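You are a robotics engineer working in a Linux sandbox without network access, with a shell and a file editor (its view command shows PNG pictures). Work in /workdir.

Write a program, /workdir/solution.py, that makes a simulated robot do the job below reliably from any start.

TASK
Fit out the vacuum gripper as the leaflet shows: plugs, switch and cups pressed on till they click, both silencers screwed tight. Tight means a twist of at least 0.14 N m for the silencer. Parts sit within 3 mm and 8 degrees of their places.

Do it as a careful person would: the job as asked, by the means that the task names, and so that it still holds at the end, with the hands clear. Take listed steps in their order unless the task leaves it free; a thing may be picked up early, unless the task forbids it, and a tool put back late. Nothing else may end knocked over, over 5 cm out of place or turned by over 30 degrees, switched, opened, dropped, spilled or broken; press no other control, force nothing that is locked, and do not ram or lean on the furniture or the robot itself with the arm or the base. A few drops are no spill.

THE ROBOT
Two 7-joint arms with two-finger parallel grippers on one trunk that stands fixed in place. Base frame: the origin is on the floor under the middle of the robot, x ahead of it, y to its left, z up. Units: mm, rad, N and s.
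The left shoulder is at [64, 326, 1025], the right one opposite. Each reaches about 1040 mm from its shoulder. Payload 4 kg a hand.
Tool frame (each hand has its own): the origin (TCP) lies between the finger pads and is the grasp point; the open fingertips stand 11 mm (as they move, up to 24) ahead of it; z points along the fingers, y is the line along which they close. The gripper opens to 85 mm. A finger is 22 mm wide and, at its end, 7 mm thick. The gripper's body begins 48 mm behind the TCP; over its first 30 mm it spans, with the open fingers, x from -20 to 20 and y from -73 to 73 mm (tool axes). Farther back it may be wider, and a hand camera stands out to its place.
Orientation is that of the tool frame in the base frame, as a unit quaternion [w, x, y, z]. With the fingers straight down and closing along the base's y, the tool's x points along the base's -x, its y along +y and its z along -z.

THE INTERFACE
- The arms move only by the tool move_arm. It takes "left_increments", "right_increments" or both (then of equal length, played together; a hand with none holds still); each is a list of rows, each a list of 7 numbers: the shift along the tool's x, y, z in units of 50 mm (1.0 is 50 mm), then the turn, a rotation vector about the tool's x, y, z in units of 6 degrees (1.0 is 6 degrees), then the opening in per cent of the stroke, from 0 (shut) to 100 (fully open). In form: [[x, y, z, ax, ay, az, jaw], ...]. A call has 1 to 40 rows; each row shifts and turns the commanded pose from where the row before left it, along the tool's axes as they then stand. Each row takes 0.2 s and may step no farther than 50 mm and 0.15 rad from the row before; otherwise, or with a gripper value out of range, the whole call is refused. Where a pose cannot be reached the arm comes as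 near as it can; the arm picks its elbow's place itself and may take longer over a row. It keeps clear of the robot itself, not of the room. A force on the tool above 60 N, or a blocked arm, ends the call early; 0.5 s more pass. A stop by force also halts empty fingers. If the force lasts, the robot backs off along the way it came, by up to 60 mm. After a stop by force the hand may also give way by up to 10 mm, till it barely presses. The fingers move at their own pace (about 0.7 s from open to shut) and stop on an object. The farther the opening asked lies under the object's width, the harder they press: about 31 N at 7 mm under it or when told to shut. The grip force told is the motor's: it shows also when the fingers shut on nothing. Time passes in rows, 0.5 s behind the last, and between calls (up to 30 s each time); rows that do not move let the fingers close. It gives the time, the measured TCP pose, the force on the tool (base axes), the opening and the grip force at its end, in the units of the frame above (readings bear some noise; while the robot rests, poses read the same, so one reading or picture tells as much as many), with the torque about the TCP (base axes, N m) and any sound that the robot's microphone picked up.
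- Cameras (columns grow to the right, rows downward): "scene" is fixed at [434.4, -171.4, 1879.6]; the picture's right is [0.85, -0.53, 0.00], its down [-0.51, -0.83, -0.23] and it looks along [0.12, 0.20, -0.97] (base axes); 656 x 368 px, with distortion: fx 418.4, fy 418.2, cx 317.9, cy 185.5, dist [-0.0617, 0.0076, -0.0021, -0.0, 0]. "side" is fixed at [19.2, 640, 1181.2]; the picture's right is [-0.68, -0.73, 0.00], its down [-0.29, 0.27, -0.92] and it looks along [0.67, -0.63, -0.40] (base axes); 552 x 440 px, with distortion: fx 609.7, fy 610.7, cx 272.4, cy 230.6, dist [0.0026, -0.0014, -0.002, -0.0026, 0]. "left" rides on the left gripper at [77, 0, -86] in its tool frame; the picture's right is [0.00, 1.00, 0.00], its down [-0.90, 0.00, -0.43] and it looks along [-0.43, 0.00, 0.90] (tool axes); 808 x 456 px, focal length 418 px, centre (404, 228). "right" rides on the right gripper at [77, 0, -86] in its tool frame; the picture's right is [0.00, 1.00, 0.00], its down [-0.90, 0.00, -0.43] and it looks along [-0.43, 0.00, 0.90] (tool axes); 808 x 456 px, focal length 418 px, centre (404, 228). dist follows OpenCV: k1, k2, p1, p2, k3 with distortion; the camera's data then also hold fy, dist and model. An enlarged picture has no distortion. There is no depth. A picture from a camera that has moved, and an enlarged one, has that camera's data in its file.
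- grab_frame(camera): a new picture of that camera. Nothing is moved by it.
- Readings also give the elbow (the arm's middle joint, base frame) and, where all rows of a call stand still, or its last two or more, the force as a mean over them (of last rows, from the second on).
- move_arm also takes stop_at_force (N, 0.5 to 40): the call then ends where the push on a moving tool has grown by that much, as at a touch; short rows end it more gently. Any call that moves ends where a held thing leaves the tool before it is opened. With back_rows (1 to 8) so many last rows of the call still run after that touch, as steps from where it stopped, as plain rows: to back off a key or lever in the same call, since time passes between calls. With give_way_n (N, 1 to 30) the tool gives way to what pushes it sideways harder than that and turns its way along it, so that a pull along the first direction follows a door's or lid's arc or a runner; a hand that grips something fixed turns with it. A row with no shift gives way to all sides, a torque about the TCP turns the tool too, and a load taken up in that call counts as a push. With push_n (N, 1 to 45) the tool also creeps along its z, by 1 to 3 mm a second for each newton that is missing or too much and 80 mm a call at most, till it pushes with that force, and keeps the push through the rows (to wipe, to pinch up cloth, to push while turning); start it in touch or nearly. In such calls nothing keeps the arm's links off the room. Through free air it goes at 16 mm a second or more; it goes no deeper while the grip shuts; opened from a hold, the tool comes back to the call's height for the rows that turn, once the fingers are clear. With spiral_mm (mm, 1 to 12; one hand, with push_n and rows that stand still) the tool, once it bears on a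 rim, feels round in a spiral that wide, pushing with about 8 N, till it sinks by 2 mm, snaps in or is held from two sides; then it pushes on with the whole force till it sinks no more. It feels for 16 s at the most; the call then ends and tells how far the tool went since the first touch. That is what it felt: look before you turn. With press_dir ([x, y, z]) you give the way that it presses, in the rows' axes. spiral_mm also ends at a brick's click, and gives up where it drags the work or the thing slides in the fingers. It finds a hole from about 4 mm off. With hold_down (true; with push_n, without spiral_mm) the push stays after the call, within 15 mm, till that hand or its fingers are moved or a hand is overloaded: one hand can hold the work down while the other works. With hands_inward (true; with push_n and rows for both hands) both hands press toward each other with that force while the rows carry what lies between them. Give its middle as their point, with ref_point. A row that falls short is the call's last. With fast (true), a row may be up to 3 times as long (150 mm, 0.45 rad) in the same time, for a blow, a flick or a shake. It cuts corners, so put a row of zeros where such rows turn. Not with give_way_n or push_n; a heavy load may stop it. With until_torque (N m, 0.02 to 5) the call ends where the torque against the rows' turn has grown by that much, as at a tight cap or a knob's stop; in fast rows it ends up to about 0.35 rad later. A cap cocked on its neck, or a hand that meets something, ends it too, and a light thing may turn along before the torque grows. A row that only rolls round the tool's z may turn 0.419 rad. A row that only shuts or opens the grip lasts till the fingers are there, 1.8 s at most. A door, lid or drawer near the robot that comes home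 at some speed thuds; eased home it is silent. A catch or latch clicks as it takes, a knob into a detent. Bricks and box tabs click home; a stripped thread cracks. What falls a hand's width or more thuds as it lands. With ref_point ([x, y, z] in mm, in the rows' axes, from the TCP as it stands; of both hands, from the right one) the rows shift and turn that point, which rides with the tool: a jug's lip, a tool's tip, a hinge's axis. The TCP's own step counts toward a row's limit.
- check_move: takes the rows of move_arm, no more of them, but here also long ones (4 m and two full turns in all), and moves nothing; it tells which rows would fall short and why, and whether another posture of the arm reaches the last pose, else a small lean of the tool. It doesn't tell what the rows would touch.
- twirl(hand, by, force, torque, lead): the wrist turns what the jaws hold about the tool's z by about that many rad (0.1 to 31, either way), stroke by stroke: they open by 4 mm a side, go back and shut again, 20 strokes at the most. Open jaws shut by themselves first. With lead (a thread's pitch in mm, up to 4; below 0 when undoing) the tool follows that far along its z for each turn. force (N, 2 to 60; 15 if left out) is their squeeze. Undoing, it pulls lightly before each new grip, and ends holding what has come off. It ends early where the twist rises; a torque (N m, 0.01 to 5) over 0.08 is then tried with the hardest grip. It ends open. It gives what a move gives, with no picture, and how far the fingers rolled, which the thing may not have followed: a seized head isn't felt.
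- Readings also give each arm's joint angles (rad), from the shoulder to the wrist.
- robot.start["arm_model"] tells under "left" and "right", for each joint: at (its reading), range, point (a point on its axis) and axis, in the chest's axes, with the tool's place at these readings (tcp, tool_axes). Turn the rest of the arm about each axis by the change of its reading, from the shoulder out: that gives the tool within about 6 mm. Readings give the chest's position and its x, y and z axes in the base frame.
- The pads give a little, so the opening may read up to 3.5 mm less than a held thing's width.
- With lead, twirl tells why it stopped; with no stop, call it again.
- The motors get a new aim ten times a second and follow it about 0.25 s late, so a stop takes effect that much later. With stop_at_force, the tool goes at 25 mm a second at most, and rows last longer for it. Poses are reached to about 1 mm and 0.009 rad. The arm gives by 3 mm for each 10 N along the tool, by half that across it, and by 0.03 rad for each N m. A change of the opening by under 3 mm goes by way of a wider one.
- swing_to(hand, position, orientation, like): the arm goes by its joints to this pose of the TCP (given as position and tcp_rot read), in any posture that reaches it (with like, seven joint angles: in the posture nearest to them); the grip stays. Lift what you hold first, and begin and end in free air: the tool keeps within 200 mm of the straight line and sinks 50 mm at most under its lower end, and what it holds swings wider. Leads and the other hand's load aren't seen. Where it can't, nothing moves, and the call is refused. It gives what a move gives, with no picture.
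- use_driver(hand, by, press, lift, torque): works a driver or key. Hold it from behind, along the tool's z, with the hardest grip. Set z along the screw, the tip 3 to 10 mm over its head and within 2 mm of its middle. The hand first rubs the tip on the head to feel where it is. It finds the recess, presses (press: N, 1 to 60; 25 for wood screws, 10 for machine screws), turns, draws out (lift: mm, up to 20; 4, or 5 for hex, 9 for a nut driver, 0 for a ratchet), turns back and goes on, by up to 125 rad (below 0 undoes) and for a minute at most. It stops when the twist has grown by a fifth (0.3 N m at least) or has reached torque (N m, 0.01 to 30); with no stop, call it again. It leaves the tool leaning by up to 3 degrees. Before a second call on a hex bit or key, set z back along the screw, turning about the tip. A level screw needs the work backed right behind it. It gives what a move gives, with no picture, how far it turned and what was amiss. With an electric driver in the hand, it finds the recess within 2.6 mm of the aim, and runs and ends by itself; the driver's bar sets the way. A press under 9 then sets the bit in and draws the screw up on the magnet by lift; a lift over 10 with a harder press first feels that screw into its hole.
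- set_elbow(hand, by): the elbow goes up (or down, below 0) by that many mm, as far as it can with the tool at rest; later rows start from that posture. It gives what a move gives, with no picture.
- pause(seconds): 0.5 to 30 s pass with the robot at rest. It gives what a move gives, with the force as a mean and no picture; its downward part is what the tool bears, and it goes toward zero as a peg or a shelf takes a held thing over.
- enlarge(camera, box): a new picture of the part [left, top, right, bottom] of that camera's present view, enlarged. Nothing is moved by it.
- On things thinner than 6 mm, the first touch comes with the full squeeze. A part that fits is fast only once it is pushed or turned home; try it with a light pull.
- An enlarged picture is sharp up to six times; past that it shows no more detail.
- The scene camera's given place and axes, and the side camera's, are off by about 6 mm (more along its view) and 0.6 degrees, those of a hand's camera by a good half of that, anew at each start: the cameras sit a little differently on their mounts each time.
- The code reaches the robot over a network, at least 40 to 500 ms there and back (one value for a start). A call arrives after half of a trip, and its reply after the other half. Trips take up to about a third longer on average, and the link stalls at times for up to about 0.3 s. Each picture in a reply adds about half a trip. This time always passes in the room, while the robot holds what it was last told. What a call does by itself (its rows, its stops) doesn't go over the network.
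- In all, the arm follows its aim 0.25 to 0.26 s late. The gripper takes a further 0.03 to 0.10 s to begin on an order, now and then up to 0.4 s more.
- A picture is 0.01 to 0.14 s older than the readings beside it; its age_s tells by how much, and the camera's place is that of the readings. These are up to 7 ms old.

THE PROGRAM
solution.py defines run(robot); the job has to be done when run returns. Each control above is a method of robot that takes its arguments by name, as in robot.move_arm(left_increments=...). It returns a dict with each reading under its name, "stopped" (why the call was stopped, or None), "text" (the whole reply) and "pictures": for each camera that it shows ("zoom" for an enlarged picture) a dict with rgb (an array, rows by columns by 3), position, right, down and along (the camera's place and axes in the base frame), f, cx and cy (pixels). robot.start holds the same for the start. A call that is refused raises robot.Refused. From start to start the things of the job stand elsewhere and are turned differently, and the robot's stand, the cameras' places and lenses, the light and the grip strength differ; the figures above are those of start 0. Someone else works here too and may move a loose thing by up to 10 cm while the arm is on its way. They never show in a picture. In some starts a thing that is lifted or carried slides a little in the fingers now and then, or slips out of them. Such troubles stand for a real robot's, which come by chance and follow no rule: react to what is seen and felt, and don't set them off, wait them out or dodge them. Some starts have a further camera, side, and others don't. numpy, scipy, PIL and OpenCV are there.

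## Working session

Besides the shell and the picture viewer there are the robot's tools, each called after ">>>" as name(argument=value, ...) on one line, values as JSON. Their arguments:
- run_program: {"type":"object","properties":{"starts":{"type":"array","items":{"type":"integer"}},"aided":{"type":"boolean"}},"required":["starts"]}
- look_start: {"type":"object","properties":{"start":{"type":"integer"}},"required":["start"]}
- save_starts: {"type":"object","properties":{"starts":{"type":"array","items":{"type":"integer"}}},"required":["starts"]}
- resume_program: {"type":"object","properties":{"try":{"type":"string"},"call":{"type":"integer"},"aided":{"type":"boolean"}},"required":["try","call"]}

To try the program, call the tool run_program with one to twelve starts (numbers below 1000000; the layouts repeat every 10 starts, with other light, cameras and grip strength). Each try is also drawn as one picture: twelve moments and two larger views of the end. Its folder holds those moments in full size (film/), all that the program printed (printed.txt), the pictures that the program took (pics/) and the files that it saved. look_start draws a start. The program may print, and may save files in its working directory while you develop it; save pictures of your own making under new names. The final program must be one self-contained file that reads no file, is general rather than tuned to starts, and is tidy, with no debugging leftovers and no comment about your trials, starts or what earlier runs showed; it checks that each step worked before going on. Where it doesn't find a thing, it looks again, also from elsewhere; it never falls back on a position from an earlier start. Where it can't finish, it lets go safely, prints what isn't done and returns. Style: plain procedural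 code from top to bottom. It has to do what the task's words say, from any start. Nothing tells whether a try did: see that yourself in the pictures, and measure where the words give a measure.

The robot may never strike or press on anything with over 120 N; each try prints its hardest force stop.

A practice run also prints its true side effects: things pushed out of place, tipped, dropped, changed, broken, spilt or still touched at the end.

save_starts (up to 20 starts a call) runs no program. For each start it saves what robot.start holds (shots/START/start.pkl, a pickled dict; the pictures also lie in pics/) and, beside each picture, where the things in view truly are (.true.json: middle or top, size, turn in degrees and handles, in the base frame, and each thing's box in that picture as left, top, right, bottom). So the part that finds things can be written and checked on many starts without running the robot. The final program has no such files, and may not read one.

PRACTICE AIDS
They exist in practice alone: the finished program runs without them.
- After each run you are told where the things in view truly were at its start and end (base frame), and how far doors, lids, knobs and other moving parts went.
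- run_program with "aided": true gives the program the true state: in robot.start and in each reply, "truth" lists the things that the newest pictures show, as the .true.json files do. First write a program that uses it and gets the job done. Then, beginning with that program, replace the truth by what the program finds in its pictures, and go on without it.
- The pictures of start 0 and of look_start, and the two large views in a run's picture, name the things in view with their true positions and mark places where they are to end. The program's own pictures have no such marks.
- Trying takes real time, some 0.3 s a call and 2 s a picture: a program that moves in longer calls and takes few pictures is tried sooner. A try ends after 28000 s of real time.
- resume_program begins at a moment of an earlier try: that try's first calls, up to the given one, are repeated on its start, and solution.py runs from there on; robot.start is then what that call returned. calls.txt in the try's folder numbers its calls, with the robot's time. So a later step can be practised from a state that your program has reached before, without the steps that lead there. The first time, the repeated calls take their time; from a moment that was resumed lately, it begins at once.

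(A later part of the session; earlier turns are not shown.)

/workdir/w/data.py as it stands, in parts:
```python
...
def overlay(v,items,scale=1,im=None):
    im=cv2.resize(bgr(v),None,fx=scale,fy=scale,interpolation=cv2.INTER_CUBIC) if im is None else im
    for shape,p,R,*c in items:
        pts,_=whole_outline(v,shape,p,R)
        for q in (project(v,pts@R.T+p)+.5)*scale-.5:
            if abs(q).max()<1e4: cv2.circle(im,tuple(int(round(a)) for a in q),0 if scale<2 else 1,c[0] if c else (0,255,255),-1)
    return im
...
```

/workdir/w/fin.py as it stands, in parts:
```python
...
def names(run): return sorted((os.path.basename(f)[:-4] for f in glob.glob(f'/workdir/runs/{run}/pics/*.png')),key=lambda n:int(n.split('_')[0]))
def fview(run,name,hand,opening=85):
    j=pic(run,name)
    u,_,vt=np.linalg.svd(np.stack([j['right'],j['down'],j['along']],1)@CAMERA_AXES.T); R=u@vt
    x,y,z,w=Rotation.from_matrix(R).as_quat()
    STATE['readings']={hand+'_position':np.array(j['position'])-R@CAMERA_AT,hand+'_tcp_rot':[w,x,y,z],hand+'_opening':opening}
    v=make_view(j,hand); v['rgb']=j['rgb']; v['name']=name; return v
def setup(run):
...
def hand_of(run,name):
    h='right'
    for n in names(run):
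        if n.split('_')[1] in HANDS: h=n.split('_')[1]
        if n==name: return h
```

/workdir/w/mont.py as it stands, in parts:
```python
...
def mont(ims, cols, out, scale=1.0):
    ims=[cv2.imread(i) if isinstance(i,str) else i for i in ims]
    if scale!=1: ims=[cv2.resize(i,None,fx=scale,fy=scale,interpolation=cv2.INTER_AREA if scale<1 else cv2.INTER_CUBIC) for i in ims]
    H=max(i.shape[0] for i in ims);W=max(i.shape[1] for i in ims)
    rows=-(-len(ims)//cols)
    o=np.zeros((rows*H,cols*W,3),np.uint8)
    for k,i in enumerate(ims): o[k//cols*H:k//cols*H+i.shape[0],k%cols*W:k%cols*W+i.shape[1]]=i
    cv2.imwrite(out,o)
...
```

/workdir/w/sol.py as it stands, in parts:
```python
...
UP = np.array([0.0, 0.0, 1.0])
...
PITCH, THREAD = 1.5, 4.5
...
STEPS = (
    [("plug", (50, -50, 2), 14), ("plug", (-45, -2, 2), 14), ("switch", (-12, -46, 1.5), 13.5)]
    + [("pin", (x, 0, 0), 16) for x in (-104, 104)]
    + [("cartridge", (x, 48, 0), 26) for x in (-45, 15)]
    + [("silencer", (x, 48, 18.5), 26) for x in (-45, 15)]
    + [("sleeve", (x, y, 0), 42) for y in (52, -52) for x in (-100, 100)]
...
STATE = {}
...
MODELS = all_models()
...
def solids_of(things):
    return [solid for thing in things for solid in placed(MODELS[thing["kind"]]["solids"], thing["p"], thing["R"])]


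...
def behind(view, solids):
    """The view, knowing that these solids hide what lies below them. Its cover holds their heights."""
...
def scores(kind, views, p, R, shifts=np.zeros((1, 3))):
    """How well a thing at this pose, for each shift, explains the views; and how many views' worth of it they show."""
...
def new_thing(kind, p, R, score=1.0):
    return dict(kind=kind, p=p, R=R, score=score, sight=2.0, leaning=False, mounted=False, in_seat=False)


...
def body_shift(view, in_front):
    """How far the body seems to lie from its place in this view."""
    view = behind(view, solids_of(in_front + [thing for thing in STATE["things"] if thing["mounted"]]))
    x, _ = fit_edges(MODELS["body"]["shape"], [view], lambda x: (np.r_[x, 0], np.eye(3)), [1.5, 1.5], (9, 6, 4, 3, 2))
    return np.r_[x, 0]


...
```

View /workdir/w/o1.png

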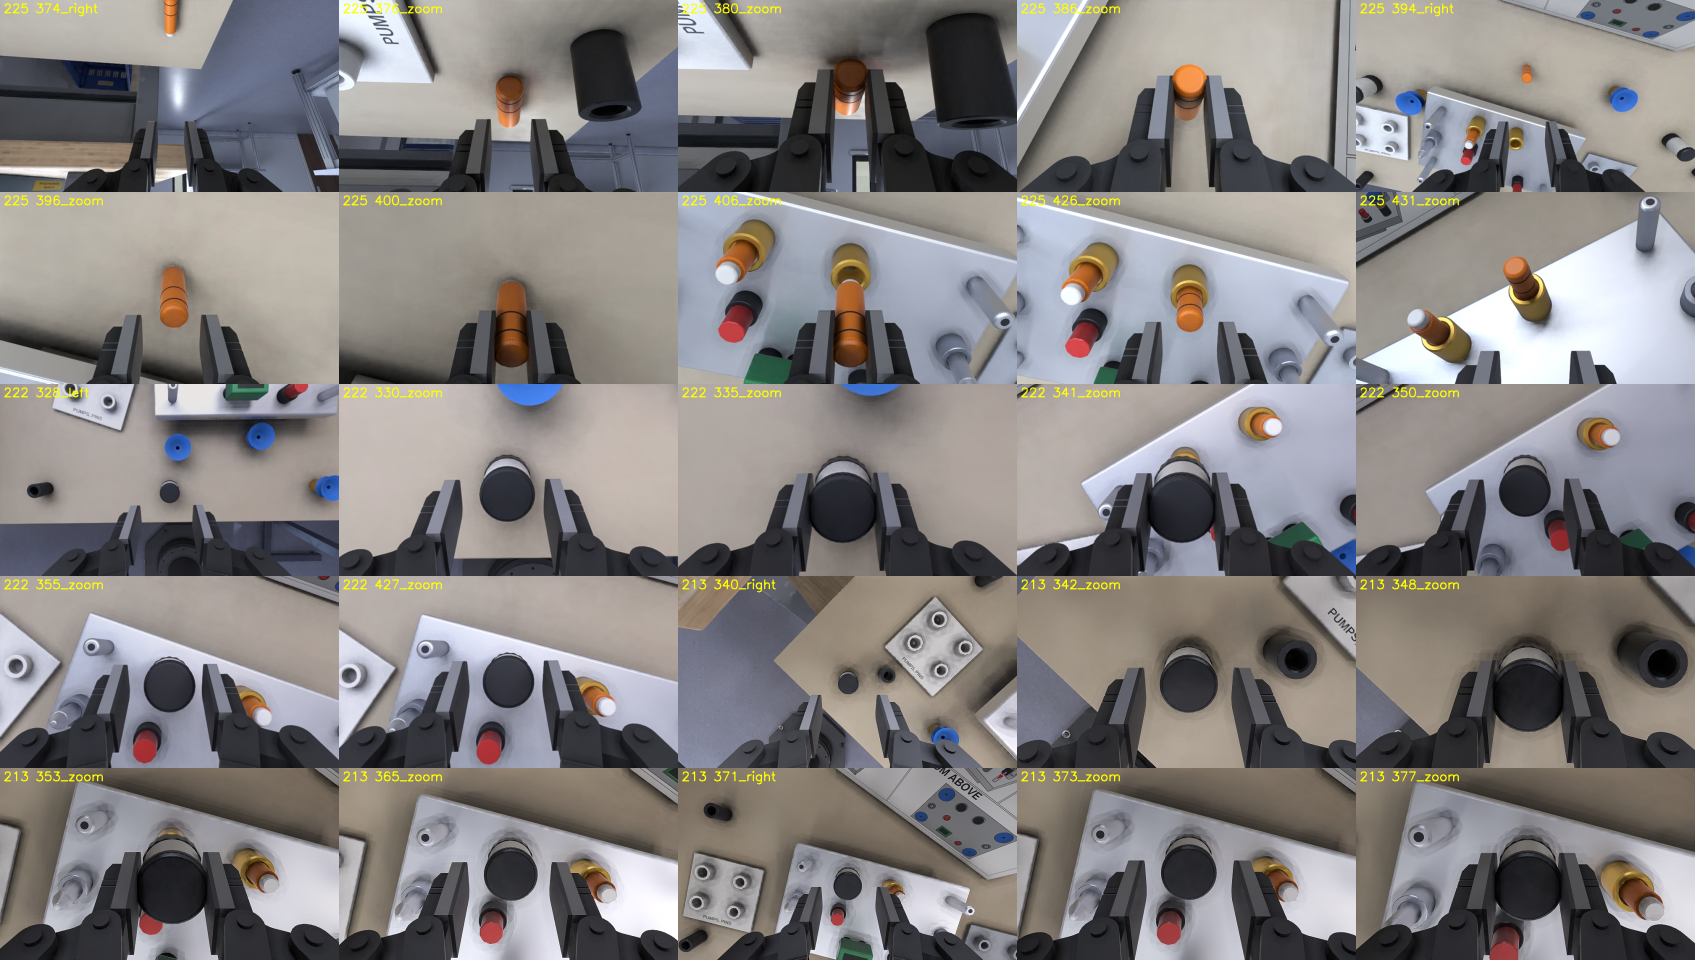

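```bash
cd /workdir; cat w/fin.py; cat src/f_things.py
```

```text
# loader for runs of the final build (pictures and their camera data only)
from data import *
import json,glob
def pic(run,name):
    b=f'/workdir/runs/{run}/pics/{name}'
    j=json.load(open(b+'.json')); j['rgb']=cv2.imread(b+'.png')[...,::-1].copy(); return j
def names(run): return sorted((os.path.basename(f)[:-4] for f in glob.glob(f'/workdir/runs/{run}/pics/*.png')),key=lambda n:int(n.split('_')[0]))
def fview(run,name,hand,opening=85):
    j=pic(run,name)
    u,_,vt=np.linalg.svd(np.stack([j['right'],j['down'],j['along']],1)@CAMERA_AXES.T); R=u@vt
    x,y,z,w=Rotation.from_matrix(R).as_quat()
    STATE['readings']={hand+'_position':np.array(j['position'])-R@CAMERA_AT,hand+'_tcp_rot':[w,x,y,z],hand+'_opening':opening}
    v=make_view(j,hand); v['rgb']=j['rgb']; v['name']=name; return v
def setup(run):
    STATE.update(things=[],missed=[],held=None,busy=None,aim={},frame={},mount=dict.fromkeys(HANDS,np.zeros(6)),jaw=dict.fromkeys(HANDS,85.),fresh=False)
    f=f'/workdir/w/cal_{run}.pkl'
    if os.path.exists(f): STATE.update(pickle.load(open(f,'rb'))); return
    _,o,A=spot_body(make_view(pic(run,'000_scene'))); hands=[]
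    for h in HANDS: STATE['frame'][h]=(o,A)
    for h in HANDS:
        ns=[n for n in names(run) if n.endswith(h) and not n.startswith('000')][:4]; views=[]
        for n in ns:
            views.append(fview(run,n,h))
            if len(views)==1:
                (origin,axes),shifts=STATE['frame'][h],square_grid(30,1.5)
                trials=[(edge_scores(views[0],MODELS['body']['shape'],np.zeros(3),R,shifts)[0],R) for R in map(rot_z,np.radians(np.arange(-6,7)))]
                score,R=max(trials,key=lambda t:t[0].max()); set_frame(h,origin+axes@shifts[score.argmax()],axes@R)
            ok=fit_frame(h,views,(6,4,3,2) if len(views)==1 else (14,10,7,5,3,2,2))
        if ns: hands.append(h); assert ok
    STATE['hands']=hands
    pickle.dump({k:STATE[k] for k in ('frame','mount','hands')},open(f,'wb'))
def hand_of(run,name):
    h='right'
    for n in names(run):
        if n.split('_')[1] in HANDS: h=n.split('_')[1]
        if n==name: return h


# ---------------------------------------------------------------- finding the loose things

def new_thing(kind, p, R, score=1.0):
    return dict(kind=kind, p=p, R=R, score=score, sight=2.0, leaning=False, mounted=False, in_seat=False)


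def middle_of(thing):
    return thing["p"] + thing["R"] @ MODELS[thing["kind"]]["middle"]


def loose_parts():
    return [thing for thing in STATE["things"] if thing["kind"] in PARTS and not thing["in_seat"]]


def hiding_solids():
    """What may hide a loose part: the higher furniture, the body with what is on it, the nests and the leaflet."""
    furniture = [block(*limits) for limits in FURNITURE if TABLE < limits[5] < 300]
    return furniture + MODELS["body"]["solids"] + solids_of([t for t in STATE["things"] if t["kind"] not in PARTS or t["in_seat"]])


def ground(points):
    """The height of what lies under these points: the table, a nest or the body."""
    z = np.full(points.shape[:-1], TABLE)
    for nest in STATE["things"]:
        if nest["kind"] in NESTS:
            z[(np.abs((points - nest["p"]) @ nest["R"])[..., :2] < [57, 54.5]).all(-1)] = NEST_TOP
    z[(np.abs(points[..., :2]) < [124, 74]).all(-1)] = 0
    return z


def resting_ways(kind):
    """The ways in which a part can rest, upright first."""
    if kind == "switch":
        return [np.eye(3), rot_x(np.pi / 2), rot_x(-np.pi / 2), rot_y(np.pi / 2), rot_y(-np.pi / 2), rot_x(np.pi)]
    lying = rot_y(1.32 if kind == "cup" else np.pi / 2)
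    return [np.eye(3), lying] + ([rot_x(np.pi)] if kind in ("plug", "silencer", "cup") else [])


def resting_place(kind, R, middle, level):
    """Where the foot of a part is, if it rests at that level with its middle over that point."""
    model = MODELS[kind]
    return np.r_[(middle - R @ model["middle"])[:2], level - (model["points"] @ R[2]).min()]


def headings(kind, R, step=15):
    round_from_above = kind != "switch" and abs(R[2, 2]) > 0.9
    return [R] if round_from_above else [rot_z(a) @ R for a in np.radians(np.arange(0, 360, step))]


def backed(score, sight):
    """A score, lowered where less than two full views back it."""
    return score * np.sqrt(np.minimum(sight / 2, 1))


def merit(thing):
    """How well a find is borne out. Shiny pins show poorly, most parts stand, few lean, and a closer look may have failed there."""
    favour = -0.15 if thing["leaning"] else (thing["R"][2, 2] > 0.9) * (0.15 if thing["kind"] == "pin" else 0.06)
    failures = sum(other["kind"] == thing["kind"] and np.linalg.norm(middle_of(other) - middle_of(thing)) < 8 for other in STATE["missed"])
    return backed(thing["score"], thing["sight"]) + favour - 0.08 * failures


def refined(thing, views, reaches=(4, 3, 2, 2), slack=3.0):
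    """The thing with its pose fitted to the views. Edges that run on beyond a lying pin's ends count against it."""
    kind, middle = thing["kind"], middle_of(thing)
    tilt = 0.02 if kind != "switch" and abs(thing["R"][2, 2]) < 0.9 else 1e-4
    turn = 0.1 if len(headings(kind, thing["R"])) > 1 or kind not in PARTS else 1e-4
    spread = [slack] * 3 + [0.1] * 3 if thing["leaning"] and len(views) > 1 else [slack, slack, 0.01, tilt, tilt, turn]

    def arrange(x):
        R = rot(x[3:]) @ thing["R"]
        return middle + x[:3] - R @ MODELS[kind]["middle"], R

    p, R = arrange(fit_edges(MODELS[kind]["shape"], views, arrange, spread, reaches)[0])
    score, sight = scores(kind, views, p, R, np.outer((0, -30, 30), R[:, 2]))
    runs_on = max(0, score[1:].mean() - 0.4 * score[0]) if kind == "pin" and tilt > 0.01 else 0
    return dict(thing, p=p, R=R, score=score[0] - runs_on, sight=sight[0])


def stays(thing, views):
    """Whether nothing in these views speaks against a thing's known place."""
    score, sight = scores(thing["kind"], views, thing["p"], thing["R"], square_grid(4, 1))
    return sight.mean() < (0.7 if thing["kind"] in PARTS else 0.3) or score.max() > 0.35 * thing["score"]


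def find_stand(kind, views, around, half, turns):
    """The leaflet or a nest, somewhere round its usual place on the table."""
    shifts, trials = square_grid(half, 4), []
    rough = [shrunk(view, 3) for view in best_views(views, np.array([*around, TABLE]), 4, shifts + [*around, TABLE])]
    for R in map(rot_z, np.radians(turns)):
        score, sight = scores(kind, rough, np.array([*around, TABLE]), R, shifts)
        score *= np.sqrt(sight)
        trials.append((score.max(), shifts[score.argmax()] + [*around, TABLE], R))
    best = sorted(trials, key=lambda trial: -trial[0])[:3]
    found = [refined(refined(new_thing(kind, p, R), rough, (3, 2, 2), 10), views) for _, p, R in best]
    return max(found, key=lambda thing: thing["score"])


def table_grid(step):
    x0, x1, y0, y1 = TABLE_AREA
    x, y = np.meshgrid(np.arange(x0, x1, step), np.arange(y0, y1, step))
    return np.dstack([x, y, np.zeros_like(x)]).astype(float)


def peaks(values, least, size):
    """Rows and columns of the peaks that stand out most from their surroundings."""
    relief = values - 0.6 * cv2.GaussianBlur(values, (0, 0), size)
    found, chosen = np.argwhere((relief >= cv2.dilate(relief, np.ones((size, size)))) & (values > least)), []
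    for cell in found[np.argsort(-relief[tuple(found.T)])]:
        if len(chosen) < 16 and all(np.abs(cell - other).max() > size / 2 for other in chosen):
            chosen.append(cell)
    return chosen


def agreement(views, fields, points):
    """The mean of the fields at these points, over the views that show them."""
    total, sight = np.zeros(points.shape[:-1]), np.zeros(points.shape[:-1])
    for view, field in zip(views, fields):
        pixels = project(view, points)
        seen = look_up(view["cover"], pixels, 999.0) < points[..., 2] + 1
        total += seen * unpacked(look_up(field, pixels))
        sight += seen
    return total / np.maximum(sight, 1)


def colour_seeds(kind, way, views):
    """Places where the views agree on the part's main colour, if it rests this way."""
    model, colour, grid = MODELS[kind], PARTS[kind]["colour"], table_grid(2.5)
    heights = [(part["points"] @ way[2]).mean() for part in model["shape"] if part["colour"] == colour]
    grid[..., 2] = ground(grid) + heights[-1] - (model["points"] @ way[2]).min()
    agree = agreement(views, [colour_field(view, colour) for view in views], grid)
    return [grid[r, c] for r, c in peaks(cv2.GaussianBlur(agree, (0, 0), np.ptp(model["points"][:, 0]) / 9), 0.28, 9)]


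def edge_seeds(kind, way, views):
    """Places where the views show the outline of a colourless part, if it rests this way."""
    grid, rough = table_grid(2.5), [shrunk(view, 1.5) for view in views]
    grid[..., 2] = ground(grid)
    core = grid + UP * (0.8 * np.ptp(MODELS[kind]["points"] @ way[2]))
    busy = agreement(rough, (packed(cv2.GaussianBlur(np.linalg.norm(unpacked(edge_field(view)), axis=2), (0, 0), 2.5)) for view in rough), core)
    best, solids = np.zeros(grid.shape[:2]), obstacles(*(thing for thing in STATE["things"] if thing["kind"] in NESTS))
    for r, c in itertools.product(*(range(0, size, 32) for size in best.shape)):
        cells = np.argwhere(busy[r:r + 32, c:c + 32] > (0.33 if kind == "pin" else 0.15)) + [r, c]
        cells = tuple(cells[distances(grid[tuple(cells.T)] + 6 * UP, solids).min(0) > 3.5].T)
        if len(cells[0]):
            tile = grid[cells]
            at, near = tile.mean(0), best_views(rough, tile.mean(0), 4, tile)
            for R in headings(kind, way, 20):
                if R[1, 2] > -1e-6:
                    score, sight = scores(kind, near, resting_place(kind, R, at, at[2]), R, tile - at)
                    best[cells] = np.maximum(best[cells], backed(score, sight))
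    return [grid[r, c] for r, c in peaks(best, 0.25, 9)]


def best_views(views, at, count, points=None):
    """The nearest views that show something of these points."""
    points = at + square_grid(10, 10) + 12 * UP if points is None else points + 12 * UP
    return sorted((view for view in views if in_sight(view, points).mean() > 0.12), key=lambda view: np.linalg.norm(view["c"] - at))[:count]


def rough_view(view, at, detail):
    """The view with no more than so many pixels to a millimetre at this point."""
    return shrunk(view, max(1, view["f"] / np.linalg.norm(view["c"] - at) / detail))


def part_near(kind, way, views, at, half):
    """The best pose for a part that rests this way near a point."""
    views, trials = best_views(views, at, 5), []
    rough, shifts = [rough_view(view, at, 0.7) for view in views[:3]], square_grid(half, 2)
    for R, level in itertools.product(headings(kind, way), np.unique(ground(at + square_grid(8, 8)))):
        p = resting_place(kind, R, at, level)
        score = scores(kind, rough, p, R, shifts)[0] * (ground(at + shifts) == level)
        trials.append(new_thing(kind, p + shifts[score.argmax()], R, score.max()))
    trials.sort(key=lambda thing: -thing["score"])
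    best = best_fit([thing for thing in trials[:4] if thing["score"] > trials[0]["score"] - 0.12], views)
    while kind == "pin" and way[2, 2] < 0.9 and best["score"] > 0.33:
        before, turned = best, [rot_z(a + b) @ best["R"] for a in (0, np.pi) for b in (0, 0.15, -0.15)]
        best = best_fit([dict(best, p=middle_of(best) + R @ (along * UP - MODELS[kind]["middle"]), R=R)
                         for R in turned for along in (0, 5, -5, 10, -10)], views)
        if best["score"] < before["score"] + 0.03:
            break
    return best


def leaning_near(thing, views):
    """The best pose near this one for a part that may lean on something: it is tipped and shifted in ever smaller steps."""
    kind, views = thing["kind"], best_views(views, middle_of(thing), 5)
    rough = [rough_view(view, middle_of(thing), 0.7) for view in views[:4]]
    for step, reach in ((0.7, 12), (0.5, 9), (0.3, 6), (0.15, 3)):
        shifts, trials = np.array(list(itertools.product(np.linspace(-reach, reach, 9), repeat=3))), []
        for turn in itertools.product((0, step, -step), repeat=3 if kind == "switch" else 2):
            R = thing["R"] @ rot((*turn, 0)[:3])
            p = middle_of(thing) - R @ MODELS[kind]["middle"]
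            score = backed(*scores(kind, rough, p, R, shifts))
            trials.append(dict(thing, p=p + shifts[score.argmax()], R=R, score=score.max(), leaning=True))
        thing = max(trials, key=lambda trial: trial["score"])
    return refined(thing, views)


def best_fit(trials, views):
    return max((refined(thing, views) for thing in trials), key=lambda thing: thing["score"] - 0.2 * clashes(thing))


def overlaps(thing, solids):
    core = MODELS[thing["kind"]]["middle"] * np.linspace(0.3, 1.7, 5)[:, None]
    return gap(np.c_[core @ thing["R"].T + thing["p"], np.full(5, 2.5)], solids) < 0


def clashes(thing):
    """Whether a part would claim room that is taken. It may stand in a nest's collar; a pin upright on the body is a post."""
    if thing["kind"] == "pin" and thing["R"][2, 2] > 0.9 and thing["p"][2] > -1:
        return True
    return overlaps(thing, [solid for solid in obstacles() if np.linalg.norm(solid[0] - thing["p"] - 6 * UP) > 2.5])


def missing(kind):
    return sum(step[0] == kind for step in STEPS) - sum(thing["kind"] == kind for thing in STATE["things"])


def find_parts(views):
    """Add the loose parts that these views show to the known things: clear upright ones first, then the rest."""
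    views, found = [behind(view, hiding_solids()) for view in views], []

    def search(kinds, upright, seeds_of):
        clear = [behind(view, solids_of(loose_parts())) for view in views]
        for kind in filter(missing, kinds):
            for way in resting_ways(kind)[:1] if upright else resting_ways(kind)[1:]:
                trials = [part_near(kind, way, clear, seed, 8 if upright else 12) for seed in seeds_of(kind, way, clear)]
                if way[2, 2] < -0.9:
                    trials += [part_near(kind, np.eye(3), clear, middle_of(thing), 4) for thing in trials if thing["score"] > 0.25]
                found.extend(trials)

    def accept(least):
        for thing in sorted(found, key=lambda thing: -merit(thing)):
            if merit(thing) > least and missing(thing["kind"]) and not clashes(thing):
                STATE["things"].append(thing)

    for kinds, seeds_of in ((("cup", "plug", "cartridge", "switch"), colour_seeds), (("silencer", "sleeve"), colour_seeds),
                            (("silencer", "sleeve", "pin"), edge_seeds)):
        for upright in (True, False):
            search(kinds, upright, seeds_of)
            accept(SURE)
    for kind in filter(missing, PARTS):
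        unused = sorted((thing for thing in found if thing["kind"] == kind and not overlaps(thing, solids_of(loose_parts()))), key=merit)
        found.extend(trial for trial in (leaning_near(thing, views) for thing in unused[-8:]) if trial["sight"] > 1.8)
    accept(0.33)
    return found


def find_things(views):
    """Forget where the loose things were, and find them in these views."""
    known = {thing["kind"]: thing for thing in STATE["things"]}
    STATE["things"] = [thing for thing in STATE["things"] if thing["in_seat"]]
    clear = [behind(view, hiding_solids()) for view in views]
    for kind, (around, half, turns) in STANDS.items():
        thing = known.get(kind)
        if not (thing and thing["score"] > 0.55 and stays(thing, clear)):
            thing = find_stand(kind, clear, around, half, turns)
        if thing["score"] > 0.3:
            STATE["things"].append(thing)
    return find_parts(views)


def survey(views, refit=False):
    """Look over the whole table and find the loose things; from further places if some are missing or doubtful."""
    views = list(views)
    for places in VIEWPOINTS:
        for eye, target in places:
            hand = aim_camera(STATE["hands"], np.array([*target, TABLE]), np.array(eye, float))
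            if hand:
                views.append(take_view(hand))
        for hand in STATE["hands"] if refit else ():
            fit_frame(hand, [view for view in views if view["hand"] == hand], (4, 3, 2, 2))
        find_things(views)
        if not any(map(missing, PARTS)) and all(merit(thing) > SURE for thing in loose_parts()):
            break
```

```bash
cd /workdir; cat src/d_vision.py
```

```text
# ---------------------------------------------------------------- pictures

def make_view(picture, hand=None):
    """A picture with its camera's place. soft holds its blurred square root, in steps of 1 / 4000."""
    rgb, f = picture["rgb"], picture["f"]
    centre = np.array([picture["cx"], picture["cy"]]) - 0.5
    if picture.get("dist") is not None:
        K = np.array([[f, 0, centre[0]], [0, f, centre[1]], [0, 0, 1]])
        rgb = cv2.undistort(rgb, K + np.diag([0, picture["fy"] - f, 0]), np.array(picture["dist"]), None, K)
    u, _, vt = np.linalg.svd(np.stack([picture["right"], picture["down"], picture["along"]], 1))
    view = dict(hand=hand, given=(np.array(picture["position"], float), u @ vt), f=f, centre=centre, fields={},
                soft=cv2.GaussianBlur((4000 * np.sqrt(rgb.astype(np.float32))).astype(np.uint16), (0, 0), 0.8),
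                cover=np.full(rgb.shape[:2], -999, np.int16))
    view["c"], view["C"] = view["given"]
    if hand:
        place_camera(view, STATE["frame"][hand], STATE["mount"][hand])
        p, R = tool_pose(hand)
        for points in finger_pieces(reading(hand, "opening")):
            paint(view, view["cover"], points @ R.T + p, 999)
        view["cover"] = cv2.dilate(view["cover"], np.ones((5, 5)))
    return view


def place_camera(view, frame, mount):
    """Set the camera's place c and axes C in the cell frame, allowing for how it sits on its mount."""
    (origin, axes), (position, given) = frame, view["given"]
    view["c"] = axes.T @ (position + given @ mount[:3] - origin)
    view["C"] = axes.T @ given @ rot(mount[3:] / 1000)


def project(view, points):
    d = (points - view["c"]).reshape(-1, 3) @ view["C"]
    return (d[:, :2] * (view["f"] / np.maximum(d[:, 2:], 1)) + view["centre"]).reshape(points.shape[:-1] + (2,))


def on_plane(view, pixels, z):
    rays = np.c_[(pixels - view["centre"]) / view["f"], np.ones(len(pixels))] @ view["C"].T
    return view["c"] + rays * (z - view["c"][2]) / np.minimum(rays[:, 2:], -1e-3)


def paint(view, image, points, value):
    points = points[(points - view["c"]) @ view["C"][:, 2] > 3]
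    if len(points) > 2:
        cv2.fillConvexPoly(image, cv2.convexHull(np.clip(project(view, points), -2e4, 2e4).round().astype(np.int32)), value)


def behind(view, solids):
    """The view, knowing that these solids hide what lies below them. Its cover holds their heights."""
    slabs = []
    for solid in solids:
        middle, axes, half, radius = solid[0], solid[1:4], solid[4], solid[5, 0]
        rim = (corners(-half[0], half[0], -half[1], half[1], 0, 0)[::2, None] + lathe([(0, radius)])[::5]).reshape(-1, 3)
        levels = np.linspace(-half[2], half[2], int(min(2 + half[2] / 4, 25)))
        slabs += [np.vstack([rim + low * UP, rim + high * UP]) @ axes.T + middle for low, high in zip(levels, levels[1:])]
    cover = np.full_like(view["cover"], -999)
    for points in sorted(slabs, key=lambda points: points[:, 2].max()):
        paint(view, cover, points, round(points[:, 2].max()))
    return dict(view, cover=np.maximum(view["cover"], cv2.dilate(cover, np.ones((5, 5)))))


def shrunk(view, times):
    """The view with fewer pixels, for rough searches."""
    def smaller(image, way):
        return cv2.resize(image, None, fx=1 / times, fy=1 / times, interpolation=way)

    return dict(view, f=view["f"] / times, centre=(view["centre"] + 0.5) / times - 0.5, fields={},
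                soft=cv2.GaussianBlur(smaller(view["soft"], cv2.INTER_AREA), (0, 0), 0.6),
                cover=smaller(view["cover"], cv2.INTER_NEAREST))


def look_up(image, pixels, outside=0.0):
    """The image's values at an array of places."""
    flat = pixels.reshape(-1, pixels.shape[-2], 2).astype(np.float32)
    values = cv2.remap(image, flat, None, cv2.INTER_LINEAR, borderMode=cv2.BORDER_CONSTANT, borderValue=(outside,) * 4)
    return values.reshape(pixels.shape[:-1] + image.shape[2:])


def take_view(hand, target=None, width=0):
    """A picture from the hand; with a target, enlarged to about that width (mm) round it."""
    if target is None:
        call("pause", seconds=0.5)
        return make_view(call("grab_frame", camera=hand)["pictures"][hand], hand)
    p, R = tool_pose(hand)
    d = (target - p - R @ CAMERA_AT) @ R @ CAMERA_AXES
    size = np.array([808, 456])
    half = size / 2 * np.clip(418 * width / d[2] / 456, 1 / 3, 1)
    middle = np.clip(d[:2] / d[2] * 418 + size / 2, half, size - half)
    box = [int(round(b)) for b in (*(middle - half), *(middle + half))]
    return make_view(call("enlarge", camera=hand, box=box)["pictures"]["zoom"], hand)


def draw_shape(view, shape, p, R):
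    """The shape's pieces as they cover each other in this view.

    Gives an image of piece numbers (-1 where there is none), its top left corner in the view,
    and the pieces from back to front, each with the points and pixels of its rim.
    """
    c = R.T @ (view["c"] - p)
    rims = []
    for index in np.argsort([-np.linalg.norm(part["order_at"] - c) for part in shape]):
        points = shape[index]["points"]
        pixels = np.clip(project(view, points @ R.T + p), -2e4, 2e4)
        hull = cv2.convexHull(pixels.astype(np.float32), returnPoints=False)[:, 0]
        rims.append((index, points[hull], pixels[hull]))
    every, size = np.vstack([rim[2] for rim in rims]), np.array(view["cover"].shape[::-1])
    low, high = np.clip(every.min(0) - 4, 0, size - 1).astype(int), np.clip(every.max(0) + 5, 1, size).astype(int)
    layers = np.full((high - low)[::-1], -1, np.int16)
    for index, _, pixels in rims:
        cv2.fillConvexPoly(layers, np.round((pixels - low) * 16).astype(np.int32), int(index), shift=4)
    return layers, low, rims


def whole_outline(view, shape, p, R, spacing=4.0):
    """Points of the shape that would show as edges in this view, and their normals in the picture."""
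    layers, low, rims = draw_shape(view, shape, p, R)
    rank_of, found = np.full(len(shape) + 1, -1), []
    for rank, (index, points, pixels) in enumerate(rims):
        rank_of[index] = rank
        if shape[index]["colour"] == "letters":
            continue
        sides = pixels - np.roll(pixels, 1, 0)
        lengths = np.linalg.norm(sides, axis=1) + 1e-9
        ends = np.cumsum(lengths)
        marks = np.arange(spacing / 2, ends[-1], max(spacing, ends[-1] / 300))
        k = np.searchsorted(ends, marks)
        back = ((ends[k] - marks) / lengths[k])[:, None]
        found.append((points[k] * (1 - back) + points[k - 1] * back, sides[k, ::-1] * [1, -1] / lengths[k, None], np.full(len(k), rank)))
    points, normals, ranks = (np.concatenate(values) for values in zip(*found))
    pixels = project(view, points @ R.T + p) - low
    outer, inner = (np.clip(np.round(pixels + s * normals).astype(int), 0, np.array(layers.shape[::-1]) - 1) for s in (2, -2))
    shown = (rank_of[layers[outer[:, 1], outer[:, 0]]] < ranks) & (rank_of[layers[inner[:, 1], inner[:, 0]]] <= ranks)
    return points[shown], normals[shown]


def outline(view, shape, p, R):
    """The part of the outline that is in sight."""
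    points, normals = whole_outline(view, shape, p, R)
    seen = in_sight(view, points @ R.T + p) if len(points) else []
    return points[seen], normals[seen]


def in_sight(view, points):
    """Which points lie in the picture, with nothing known in front of them."""
    pixels = project(view, points)
    return look_up(view["cover"], pixels, 999.0) < points[..., 2] + 1


def nearest_edges(view, pixels, normals, reach):
    """How far along each normal the best edge lies (pixels), and its strength."""
    steps = np.arange(-reach - 1, reach + 1.01, 0.5)
    line = cv2.remap(view["soft"], (pixels[:, None] + normals[:, None] * steps[:, None]).astype(np.float32), None,
                     cv2.INTER_LINEAR, borderMode=cv2.BORDER_REPLICATE) / 4000
    slope, steps = np.linalg.norm(line[:, 2:] - line[:, :-2], axis=2), steps[1:-1]
    peaks = np.zeros_like(slope)
    peaks[:, 1:-1] = slope[:, 1:-1] * (slope[:, 1:-1] >= np.maximum(slope[:, 2:], slope[:, :-2]))
    k = np.clip((np.sqrt(peaks) * np.exp(-0.5 * (steps / reach) ** 2)).argmax(1), 1, len(steps) - 2)
    i = np.arange(len(k))
    before, top, after = slope[i, k - 1], slope[i, k], slope[i, k + 1]
    return steps[k] + 0.5 * np.clip(0.5 * (before - after) / np.minimum(before - 2 * top + after, -1e-6), -0.5, 0.5), peaks[i, k]


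def fit_edges(shape, views, arrange, spread, reaches, x=None):
    """Fit a shape's outline to the edges in the views.

    arrange(x) gives the shape's pose for the unknowns x, and may move the cameras;
    spread is how far each unknown is expected to lie from 0. Gives x and the share of edges met.
    """
    spread = np.array(spread, float)
    x, met = np.zeros(len(spread)) if x is None else x, 0.0
    for reach in reaches:
        p, R = arrange(x)
        matches, trust, total = [], [], 0
        for view in views:
            points, normals = outline(view, shape, p, R)
            if len(points) > 5:
                pixels = project(view, points @ R.T + p)
                offset, strength = nearest_edges(view, pixels, normals, reach)
                good = strength > 0.12
                total += len(points)
                matches.append((view, points[good], normals[good], ((pixels * normals).sum(1) + offset)[good]))
                trust.append(np.full(good.sum(), 4 * min(1, 40 / len(points))))
        if not matches:
            break

        def misses(x):
            p, R = arrange(x)
            return np.concatenate([(project(view, points @ R.T + p) * normals).sum(1) - edge
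                                   for view, points, normals, edge in matches])

        miss = misses(x)
        slopes = np.array([misses(x + step) - miss for step in np.diag(spread) / 100]) * 100
        change = np.zeros(len(x))
        for _ in range(6):
            weighted = slopes * np.concatenate(trust) / (1 + ((miss + change @ slopes) / max(0.6, reach / 4)) ** 2)
            change = -np.linalg.solve(weighted @ slopes.T + np.eye(len(x)), weighted @ miss + x / spread)
        x = x + change * spread
        met = (np.abs(miss + change @ slopes) < 1.0).sum() / total
    arrange(x)
    return x, met


def packed(values):
    """Values from -1 to 1 as bytes, to save memory."""
    return np.round((values + 1) * 127).astype(np.uint8)


def unpacked(values):
    return values / np.float32(127) - 1


def edge_field(view):
    """Per pixel: the edge's direction as a doubled angle, scaled by how clear the edge is."""
    fields = view["fields"]
    if "edges" not in fields:
        gx, gy = (cv2.Sobel(view["soft"], cv2.CV_32F, *order, scale=0.125 / 4000) for order in ((1, 0), (0, 1)))
        xx, yy, xy = (gx * gx).sum(2), (gy * gy).sum(2), (gx * gy).sum(2)
        field = np.dstack([xx - yy, 2 * xy]) * (np.tanh(np.sqrt(xx + yy) / 0.2) / (xx + yy + 1e-6))[..., None]
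        fields["edges"] = packed(cv2.GaussianBlur(field, (0, 0), 0.7))
    return fields["edges"]


def ramp(values, zero, one):
    return np.clip((values - zero) / (one - zero), 0, 1)


def brightness(view):
    return (view["soft"] / np.float32(4000)) ** 2


def colour_field(view, colour):
    """Per pixel: how well it agrees with a colour, from 0 to 1."""
    fields = view["fields"]
    if colour not in fields:
        logs = np.log(brightness(view) + 8)
        red, blue, light = logs[..., 0] - logs[..., 1], logs[..., 2] - logs[..., 1], logs.mean(2)
        hue, vivid = np.degrees(np.arctan2(blue, red)), np.hypot(red, blue)
        dark = ramp(light - (np.percentile(light, 65) + 5.0) / 2, -0.45, -0.9)
        for name, (middle, spread) in HUES.items():
            fields[name] = packed(ramp(vivid, 0.18, 0.32) * ramp(np.abs((hue - middle + 180) % 360 - 180), spread + 10, spread))
        fields["black"] = packed(dark * ramp(vivid, 0.45, 0.3))
        fields["white"] = packed((1 - dark) * ramp(vivid, 0.35, 0.22))
        fields["steel"] = packed(ramp(light, 3.6, 4.1) * ramp(vivid, 0.4, 0.28))
        fields["letters"] = packed(1 - dark)
    return fields[colour]


def sweep(view, field, points, shifts):
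    """A field's values at the points, for each shift of them, and which are in sight."""
    a, b = ((points - view["c"]) @ view["C"]).astype(np.float32), (shifts @ view["C"]).astype(np.float32)
    scale = np.float32(view["f"]) / np.maximum(a[:, 2, None] + b[:, 2], 1)
    x, y = ((a[:, k, None] + b[:, k]) * scale + np.float32(view["centre"][k]) for k in (0, 1))
    cover = cv2.remap(view["cover"], x, y, cv2.INTER_NEAREST, borderMode=cv2.BORDER_CONSTANT, borderValue=999)
    return unpacked(cv2.remap(field, x, y, cv2.INTER_LINEAR)), cover < points[:, 2, None] + shifts[:, 2] + 1


def edge_scores(view, shape, p, R, shifts):
    """For each shift of the shape: how well edges follow its outline, and the share of it in sight."""
    points, normals = whole_outline(view, shape, p, R)
    if not len(points):
        return np.zeros(len(shifts)), np.zeros(len(shifts))
    return edges_along(view, points @ R.T + p, normals, shifts)


def edges_along(view, points, normals, shifts):
    """For each shift of these points: how well edges with these normals pass through them, and the share of them in sight."""
    some = np.linspace(0, len(points) - 1, min(len(points), 90)).astype(int)
    edges, seen = sweep(view, edge_field(view), points[some], shifts)
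    nx, ny = normals[some].T.astype(np.float32)
    along = (nx * nx - ny * ny) @ (edges[..., 0] * seen) + (2 * nx * ny) @ (edges[..., 1] * seen)
    return along / np.maximum(seen.sum(0), 1), seen.mean(0)


def colour_scores(view, shape, p, R, shifts):
    """For each shift of the shape: how well the picture agrees with its colours."""
    layers, low, _ = draw_shape(view, shape, p, R)
    agree, total = np.zeros(len(shifts)), np.full(len(shifts), 1e-6)
    for index, part in enumerate(shape):
        pixels = np.argwhere(layers == index)[:, ::-1] + low
        if len(pixels):
            points = on_plane(view, pixels[::1 + len(pixels) // 23], (R @ part["points"].mean(0) + p)[2])
            values, seen = sweep(view, colour_field(view, part["colour"]), points, shifts)
            agree += np.sqrt(len(pixels)) * (values * seen).mean(0)
            total += np.sqrt(len(pixels)) * seen.mean(0)
    return agree / total


def scores(kind, views, p, R, shifts=np.zeros((1, 3))):
    """How well a thing at this pose, for each shift, explains the views; and how many views' worth of it they show."""
    shape, total, sight = MODELS[kind]["shape"], np.zeros(len(shifts)), np.zeros(len(shifts))
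    for view in views:
        edges, seen = edge_scores(view, shape, p, R, shifts)
        if seen.any():
            total += seen * edges * (colour_scores(view, shape, p, R, shifts) if kind in PARTS else 1)
            sight += seen
    return total / np.maximum(sight, 0.5), sight


def square_grid(half, step):
    line = np.arange(-half, half + 1e-6, step)
    return np.array([(x, y, 0.0) for x in line for y in line])
```

```bash
cd /workdir/w; cat > v13.py <<'E'
from fin import *
def mounted(n):
    STATE['things']=[dict(new_thing(k,np.array(s,float)-THREAD*UP*(k=='silencer'),np.eye(3)),mounted=True,in_seat=True) for k,s,_ in STEPS[:n]]
ims=[]
for run,ns,dz in (('030_start222',['350_zoom','355_zoom'],0),('030_start222',['427_zoom'],-4.5),('030_start213',['365_zoom','373_zoom','437_zoom','510_zoom'],0)):
    setup(run); mounted(7); print(run,STATE['mount'],STATE['frame']['right'][0],STATE['frame']['left'][0])
    for n in ns:
        n=[m for m in names(run) if int(m.split('_')[0])>=int(n[:3])-1][0]
        h=hand_of(run,n); v=fview(run,n,h,40); seat=np.array([-45,48,18.5+dz]); th=new_thing('silencer',seat,np.eye(3))
        sh=body_shift(v,[th]); vb=behind(v,MODELS['body']['solids']+solids_of([t for t in STATE['things'] if np.linalg.norm((t['p']-seat)[:2])>1]))
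        r=np.arange(-4,9,1.); sc=scores('silencer',[vb],seat+sh,np.eye(3),np.outer(r,UP))[0]
        print(n,h,'cam',(v['c']-seat).round(),'shift',sh,'best',r[sc.argmax()],sc)
        ims.append(overlay(v,[(MODELS['body']['shape'],sh,np.eye(3)),(MODELS['silencer']['shape'],seat+sh,np.eye(3),(0,0,255))]))
mont(ims[:6],3,'/workdir/w/o.png',0.75)
print([n for n in names('030_start213') if 340<=int(n.split('_')[0])<=620])
E
time python3 v13.py; sed -n 300,400p ../runs/030_start213/calls.txt | awk '{printf "%s:%s:%s ", $1,$2,substr($4,1,2)}'; echo; sed -n 308,385p ../runs/030_start222/calls.txt | awk '{printf "%s:%s:%s ", $1,$2,substr($4,1,2)}'
```

```text
030_start222 {'left': array([ 2.86, -3.1 , -8.18,  6.57, -0.61,  1.25]), 'right': array([-1.22,  0.18, -4.57,  9.1 , -1.46, -6.61])} [720.31 -33.49 790.37] [719.42 -33.27 790.11]
350_zoom left cam [ 24.  35. 192.] shift [0.86 0.17 0.  ] best 2.0 [0.49 0.57 0.68 0.77 0.8  0.83 0.84 0.84 0.8  0.66 0.53 0.47 0.43]
355_zoom left cam [ -5.  20. 192.] shift [1.57 0.03 0.  ] best 3.0 [0.7  0.71 0.7  0.71 0.74 0.77 0.78 0.78 0.78 0.74 0.66 0.59 0.54]
030_start222 {'left': array([ 2.86, -3.1 , -8.18,  6.57, -0.61,  1.25]), 'right': array([-1.22,  0.18, -4.57,  9.1 , -1.46, -6.61])} [720.31 -33.49 790.37] [719.42 -33.27 790.11]
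427_zoom left cam [ -3.  20. 197.] shift [ 1.45 -0.1   0.  ] best 3.0 [0.68 0.68 0.67 0.69 0.73 0.75 0.76 0.76 0.76 0.73 0.65 0.57 0.5 ]
030_start213 {'left': array([ 0.81,  0.32, -0.32,  0.71, -2.45, -0.01]), 'right': array([-0.87, -1.79, -0.76,  0.94, -0.48, -2.77])} [719.36 -85.51 790.05] [719.91 -85.88 789.5 ]
365_zoom right cam [-11.  38. 185.] shift [0.31 0.27 0.  ] best 0.0 [0.6  0.68 0.73 0.76 0.79 0.76 0.7  0.57 0.49 0.44 0.4  0.34 0.27]
373_zoom right cam [-10.  38. 188.] shift [0.36 0.05 0.  ] best 0.0 [0.55 0.64 0.71 0.74 0.77 0.75 0.69 0.56 0.45 0.41 0.4  0.36 0.3 ]
442_right right cam [ -14. -174.  220.] shift [-0.69 -0.84  0.  ] best -4.0 [0. 0. 0. 0. 0. 0. 0. 0. 0. 0. 0. 0. 0.]
510_zoom right cam [-10.  38. 184.] shift [0.6  0.05 0.  ] best 0.0 [0.54 0.65 0.7  0.75 0.77 0.76 0.69 0.55 0.45 0.39 0.35 0.31 0.26]
['340_right', '342_zoom', '348_zoom', '353_zoom', '365_zoom', '371_right', '373_zoom', '377_zoom', '382_zoom', '407_zoom', '434_zoom', '442_right', '444_zoom', '447_zoom', '452_right', '457_left', '461_right', '464_right', '467_right', '470_right', '473_right', '477_right', '481_right', '483_zoom', '489_zoom', '494_zoom', '510_zoom', '515_right', '517_zoom', '522_zoom', '527_zoom', '550_zoom', '575_zoom', '582_right', '584_zoom', '588_zoom', '594_zoom', '612_zoom', '617_right', '619_zoom']
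300:622.8:sw 301:624.1:pa 302:624.4:gr 303:630.0:mo 304:630.3:en 305:631.7:mo 306:634.4:mo 307:635.6:mo 308:636.9:pa 309:637.2:en 310:640.1:mo 311:642.3:sw 312:644.3:mo 313:645.6:pa 314:645.9:en 315:649.3:mo 316:651.5:mo 317:652.7:mo 318:653.9:mo 319:655.1:mo 320:656.5:mo 321:657.7:mo 322:658.9:mo 323:660.1:mo 324:661.4:mo 325:663.2:mo 326:663.5:en 327:665.4:mo 328:666.7:mo 329:667.9:mo 330:669.2:pa 331:669.6:gr 332:672.1:mo 333:672.4:en 334:675.3:mo 335:676.5:mo 336:677.8:pa 337:678.1:en 338:680.9:mo 339:682.0:mo 340:684.8:mo 341:686.2:pa 342:686.5:en 343:689.9:mo 344:691.1:mo 345:692.4:mo 346:694.1:mo 347:695.3:mo 348:696.5:mo 349:697.8:mo 350:699.0:mo 351:700.2:mo 352:701.4:mo 353:702.6:mo 354:703.9:mo 355:721.3:mo 356:722.5:mo 357:723.7:mo 358:724.9:mo 359:726.2:mo 360:727.4:mo 361:728.6:mo 362:730.6:mo 363:731.9:mo 364:733.9:mo 365:735.2:pa 366:735.5:en 367:738.9:mo 368:740.2:mo 369:742.0:mo 370:743.2:mo 371:744.4:mo 372:745.6:mo 373:746.8:mo 374:748.1:mo 375:749.3:mo 376:750.5:mo 377:751.8:mo 378:769.2:mo 379:770.5:mo 380:771.7:mo 381:772.9:mo 382:774.1:mo 383:775.4:mo 384:776.6:mo 385:777.8:mo 386:779.0:mo 387:781.0:mo 388:784.2:sw 389:789.9:mo 390:791.2:pa 391:791.5:en 392:793.7:mo 393:795.1:mo 394:796.3:mo 395:799.1:mo 396:800.8:mo 397:802.1:mo 398:803.4:pa 399:803.7:gr 400:809.3:mo 
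308:628.3:mo 309:630.2:mo 310:630.4:en 311:632.2:mo 312:637.1:mo 313:641.8:sw 314:643.7:mo 315:644.0:en 316:646.6:mo 317:647.8:mo 318:651.2:mo 319:652.4:mo 320:655.8:mo 321:657.0:mo 322:658.2:mo 323:661.6:mo 324:662.8:mo 325:666.2:mo 326:667.4:mo 327:668.6:mo 328:672.0:mo 329:673.2:mo 330:676.8:mo 331:677.9:mo 332:679.4:mo 333:682.8:mo 334:684.0:mo 335:687.4:mo 336:688.6:mo 337:690.0:mo 338:693.5:mo 339:694.7:mo 340:698.2:mo 341:699.4:mo 342:700.6:mo 343:704.0:mo 344:706.1:mo 345:709.5:mo 346:710.7:mo 347:711.9:mo 348:715.3:mo 349:716.5:mo 350:719.9:mo 351:721.2:mo 352:722.5:mo 353:726.0:mo 354:727.2:mo 355:730.7:mo 356:731.9:mo 357:733.2:mo 358:736.6:mo 359:737.8:mo 360:741.1:mo 361:742.3:mo 362:743.8:mo 363:747.1:mo 364:748.3:mo 365:751.8:mo 366:753.0:mo 367:754.3:mo 368:757.8:mo 369:759.0:mo 370:762.4:mo 371:763.6:mo 372:764.8:mo 373:768.3:mo 374:769.5:mo 375:773.0:mo 376:774.2:mo 377:775.7:mo 378:776.8:mo 379:778.1:mo 380:779.3:mo 381:781.4:mo 382:782.8:mo 383:783.1:en 384:784.8:mo 385:788.8:sw 
real	0m3.284s
user	0m3.143s
sys	0m0.229s
```

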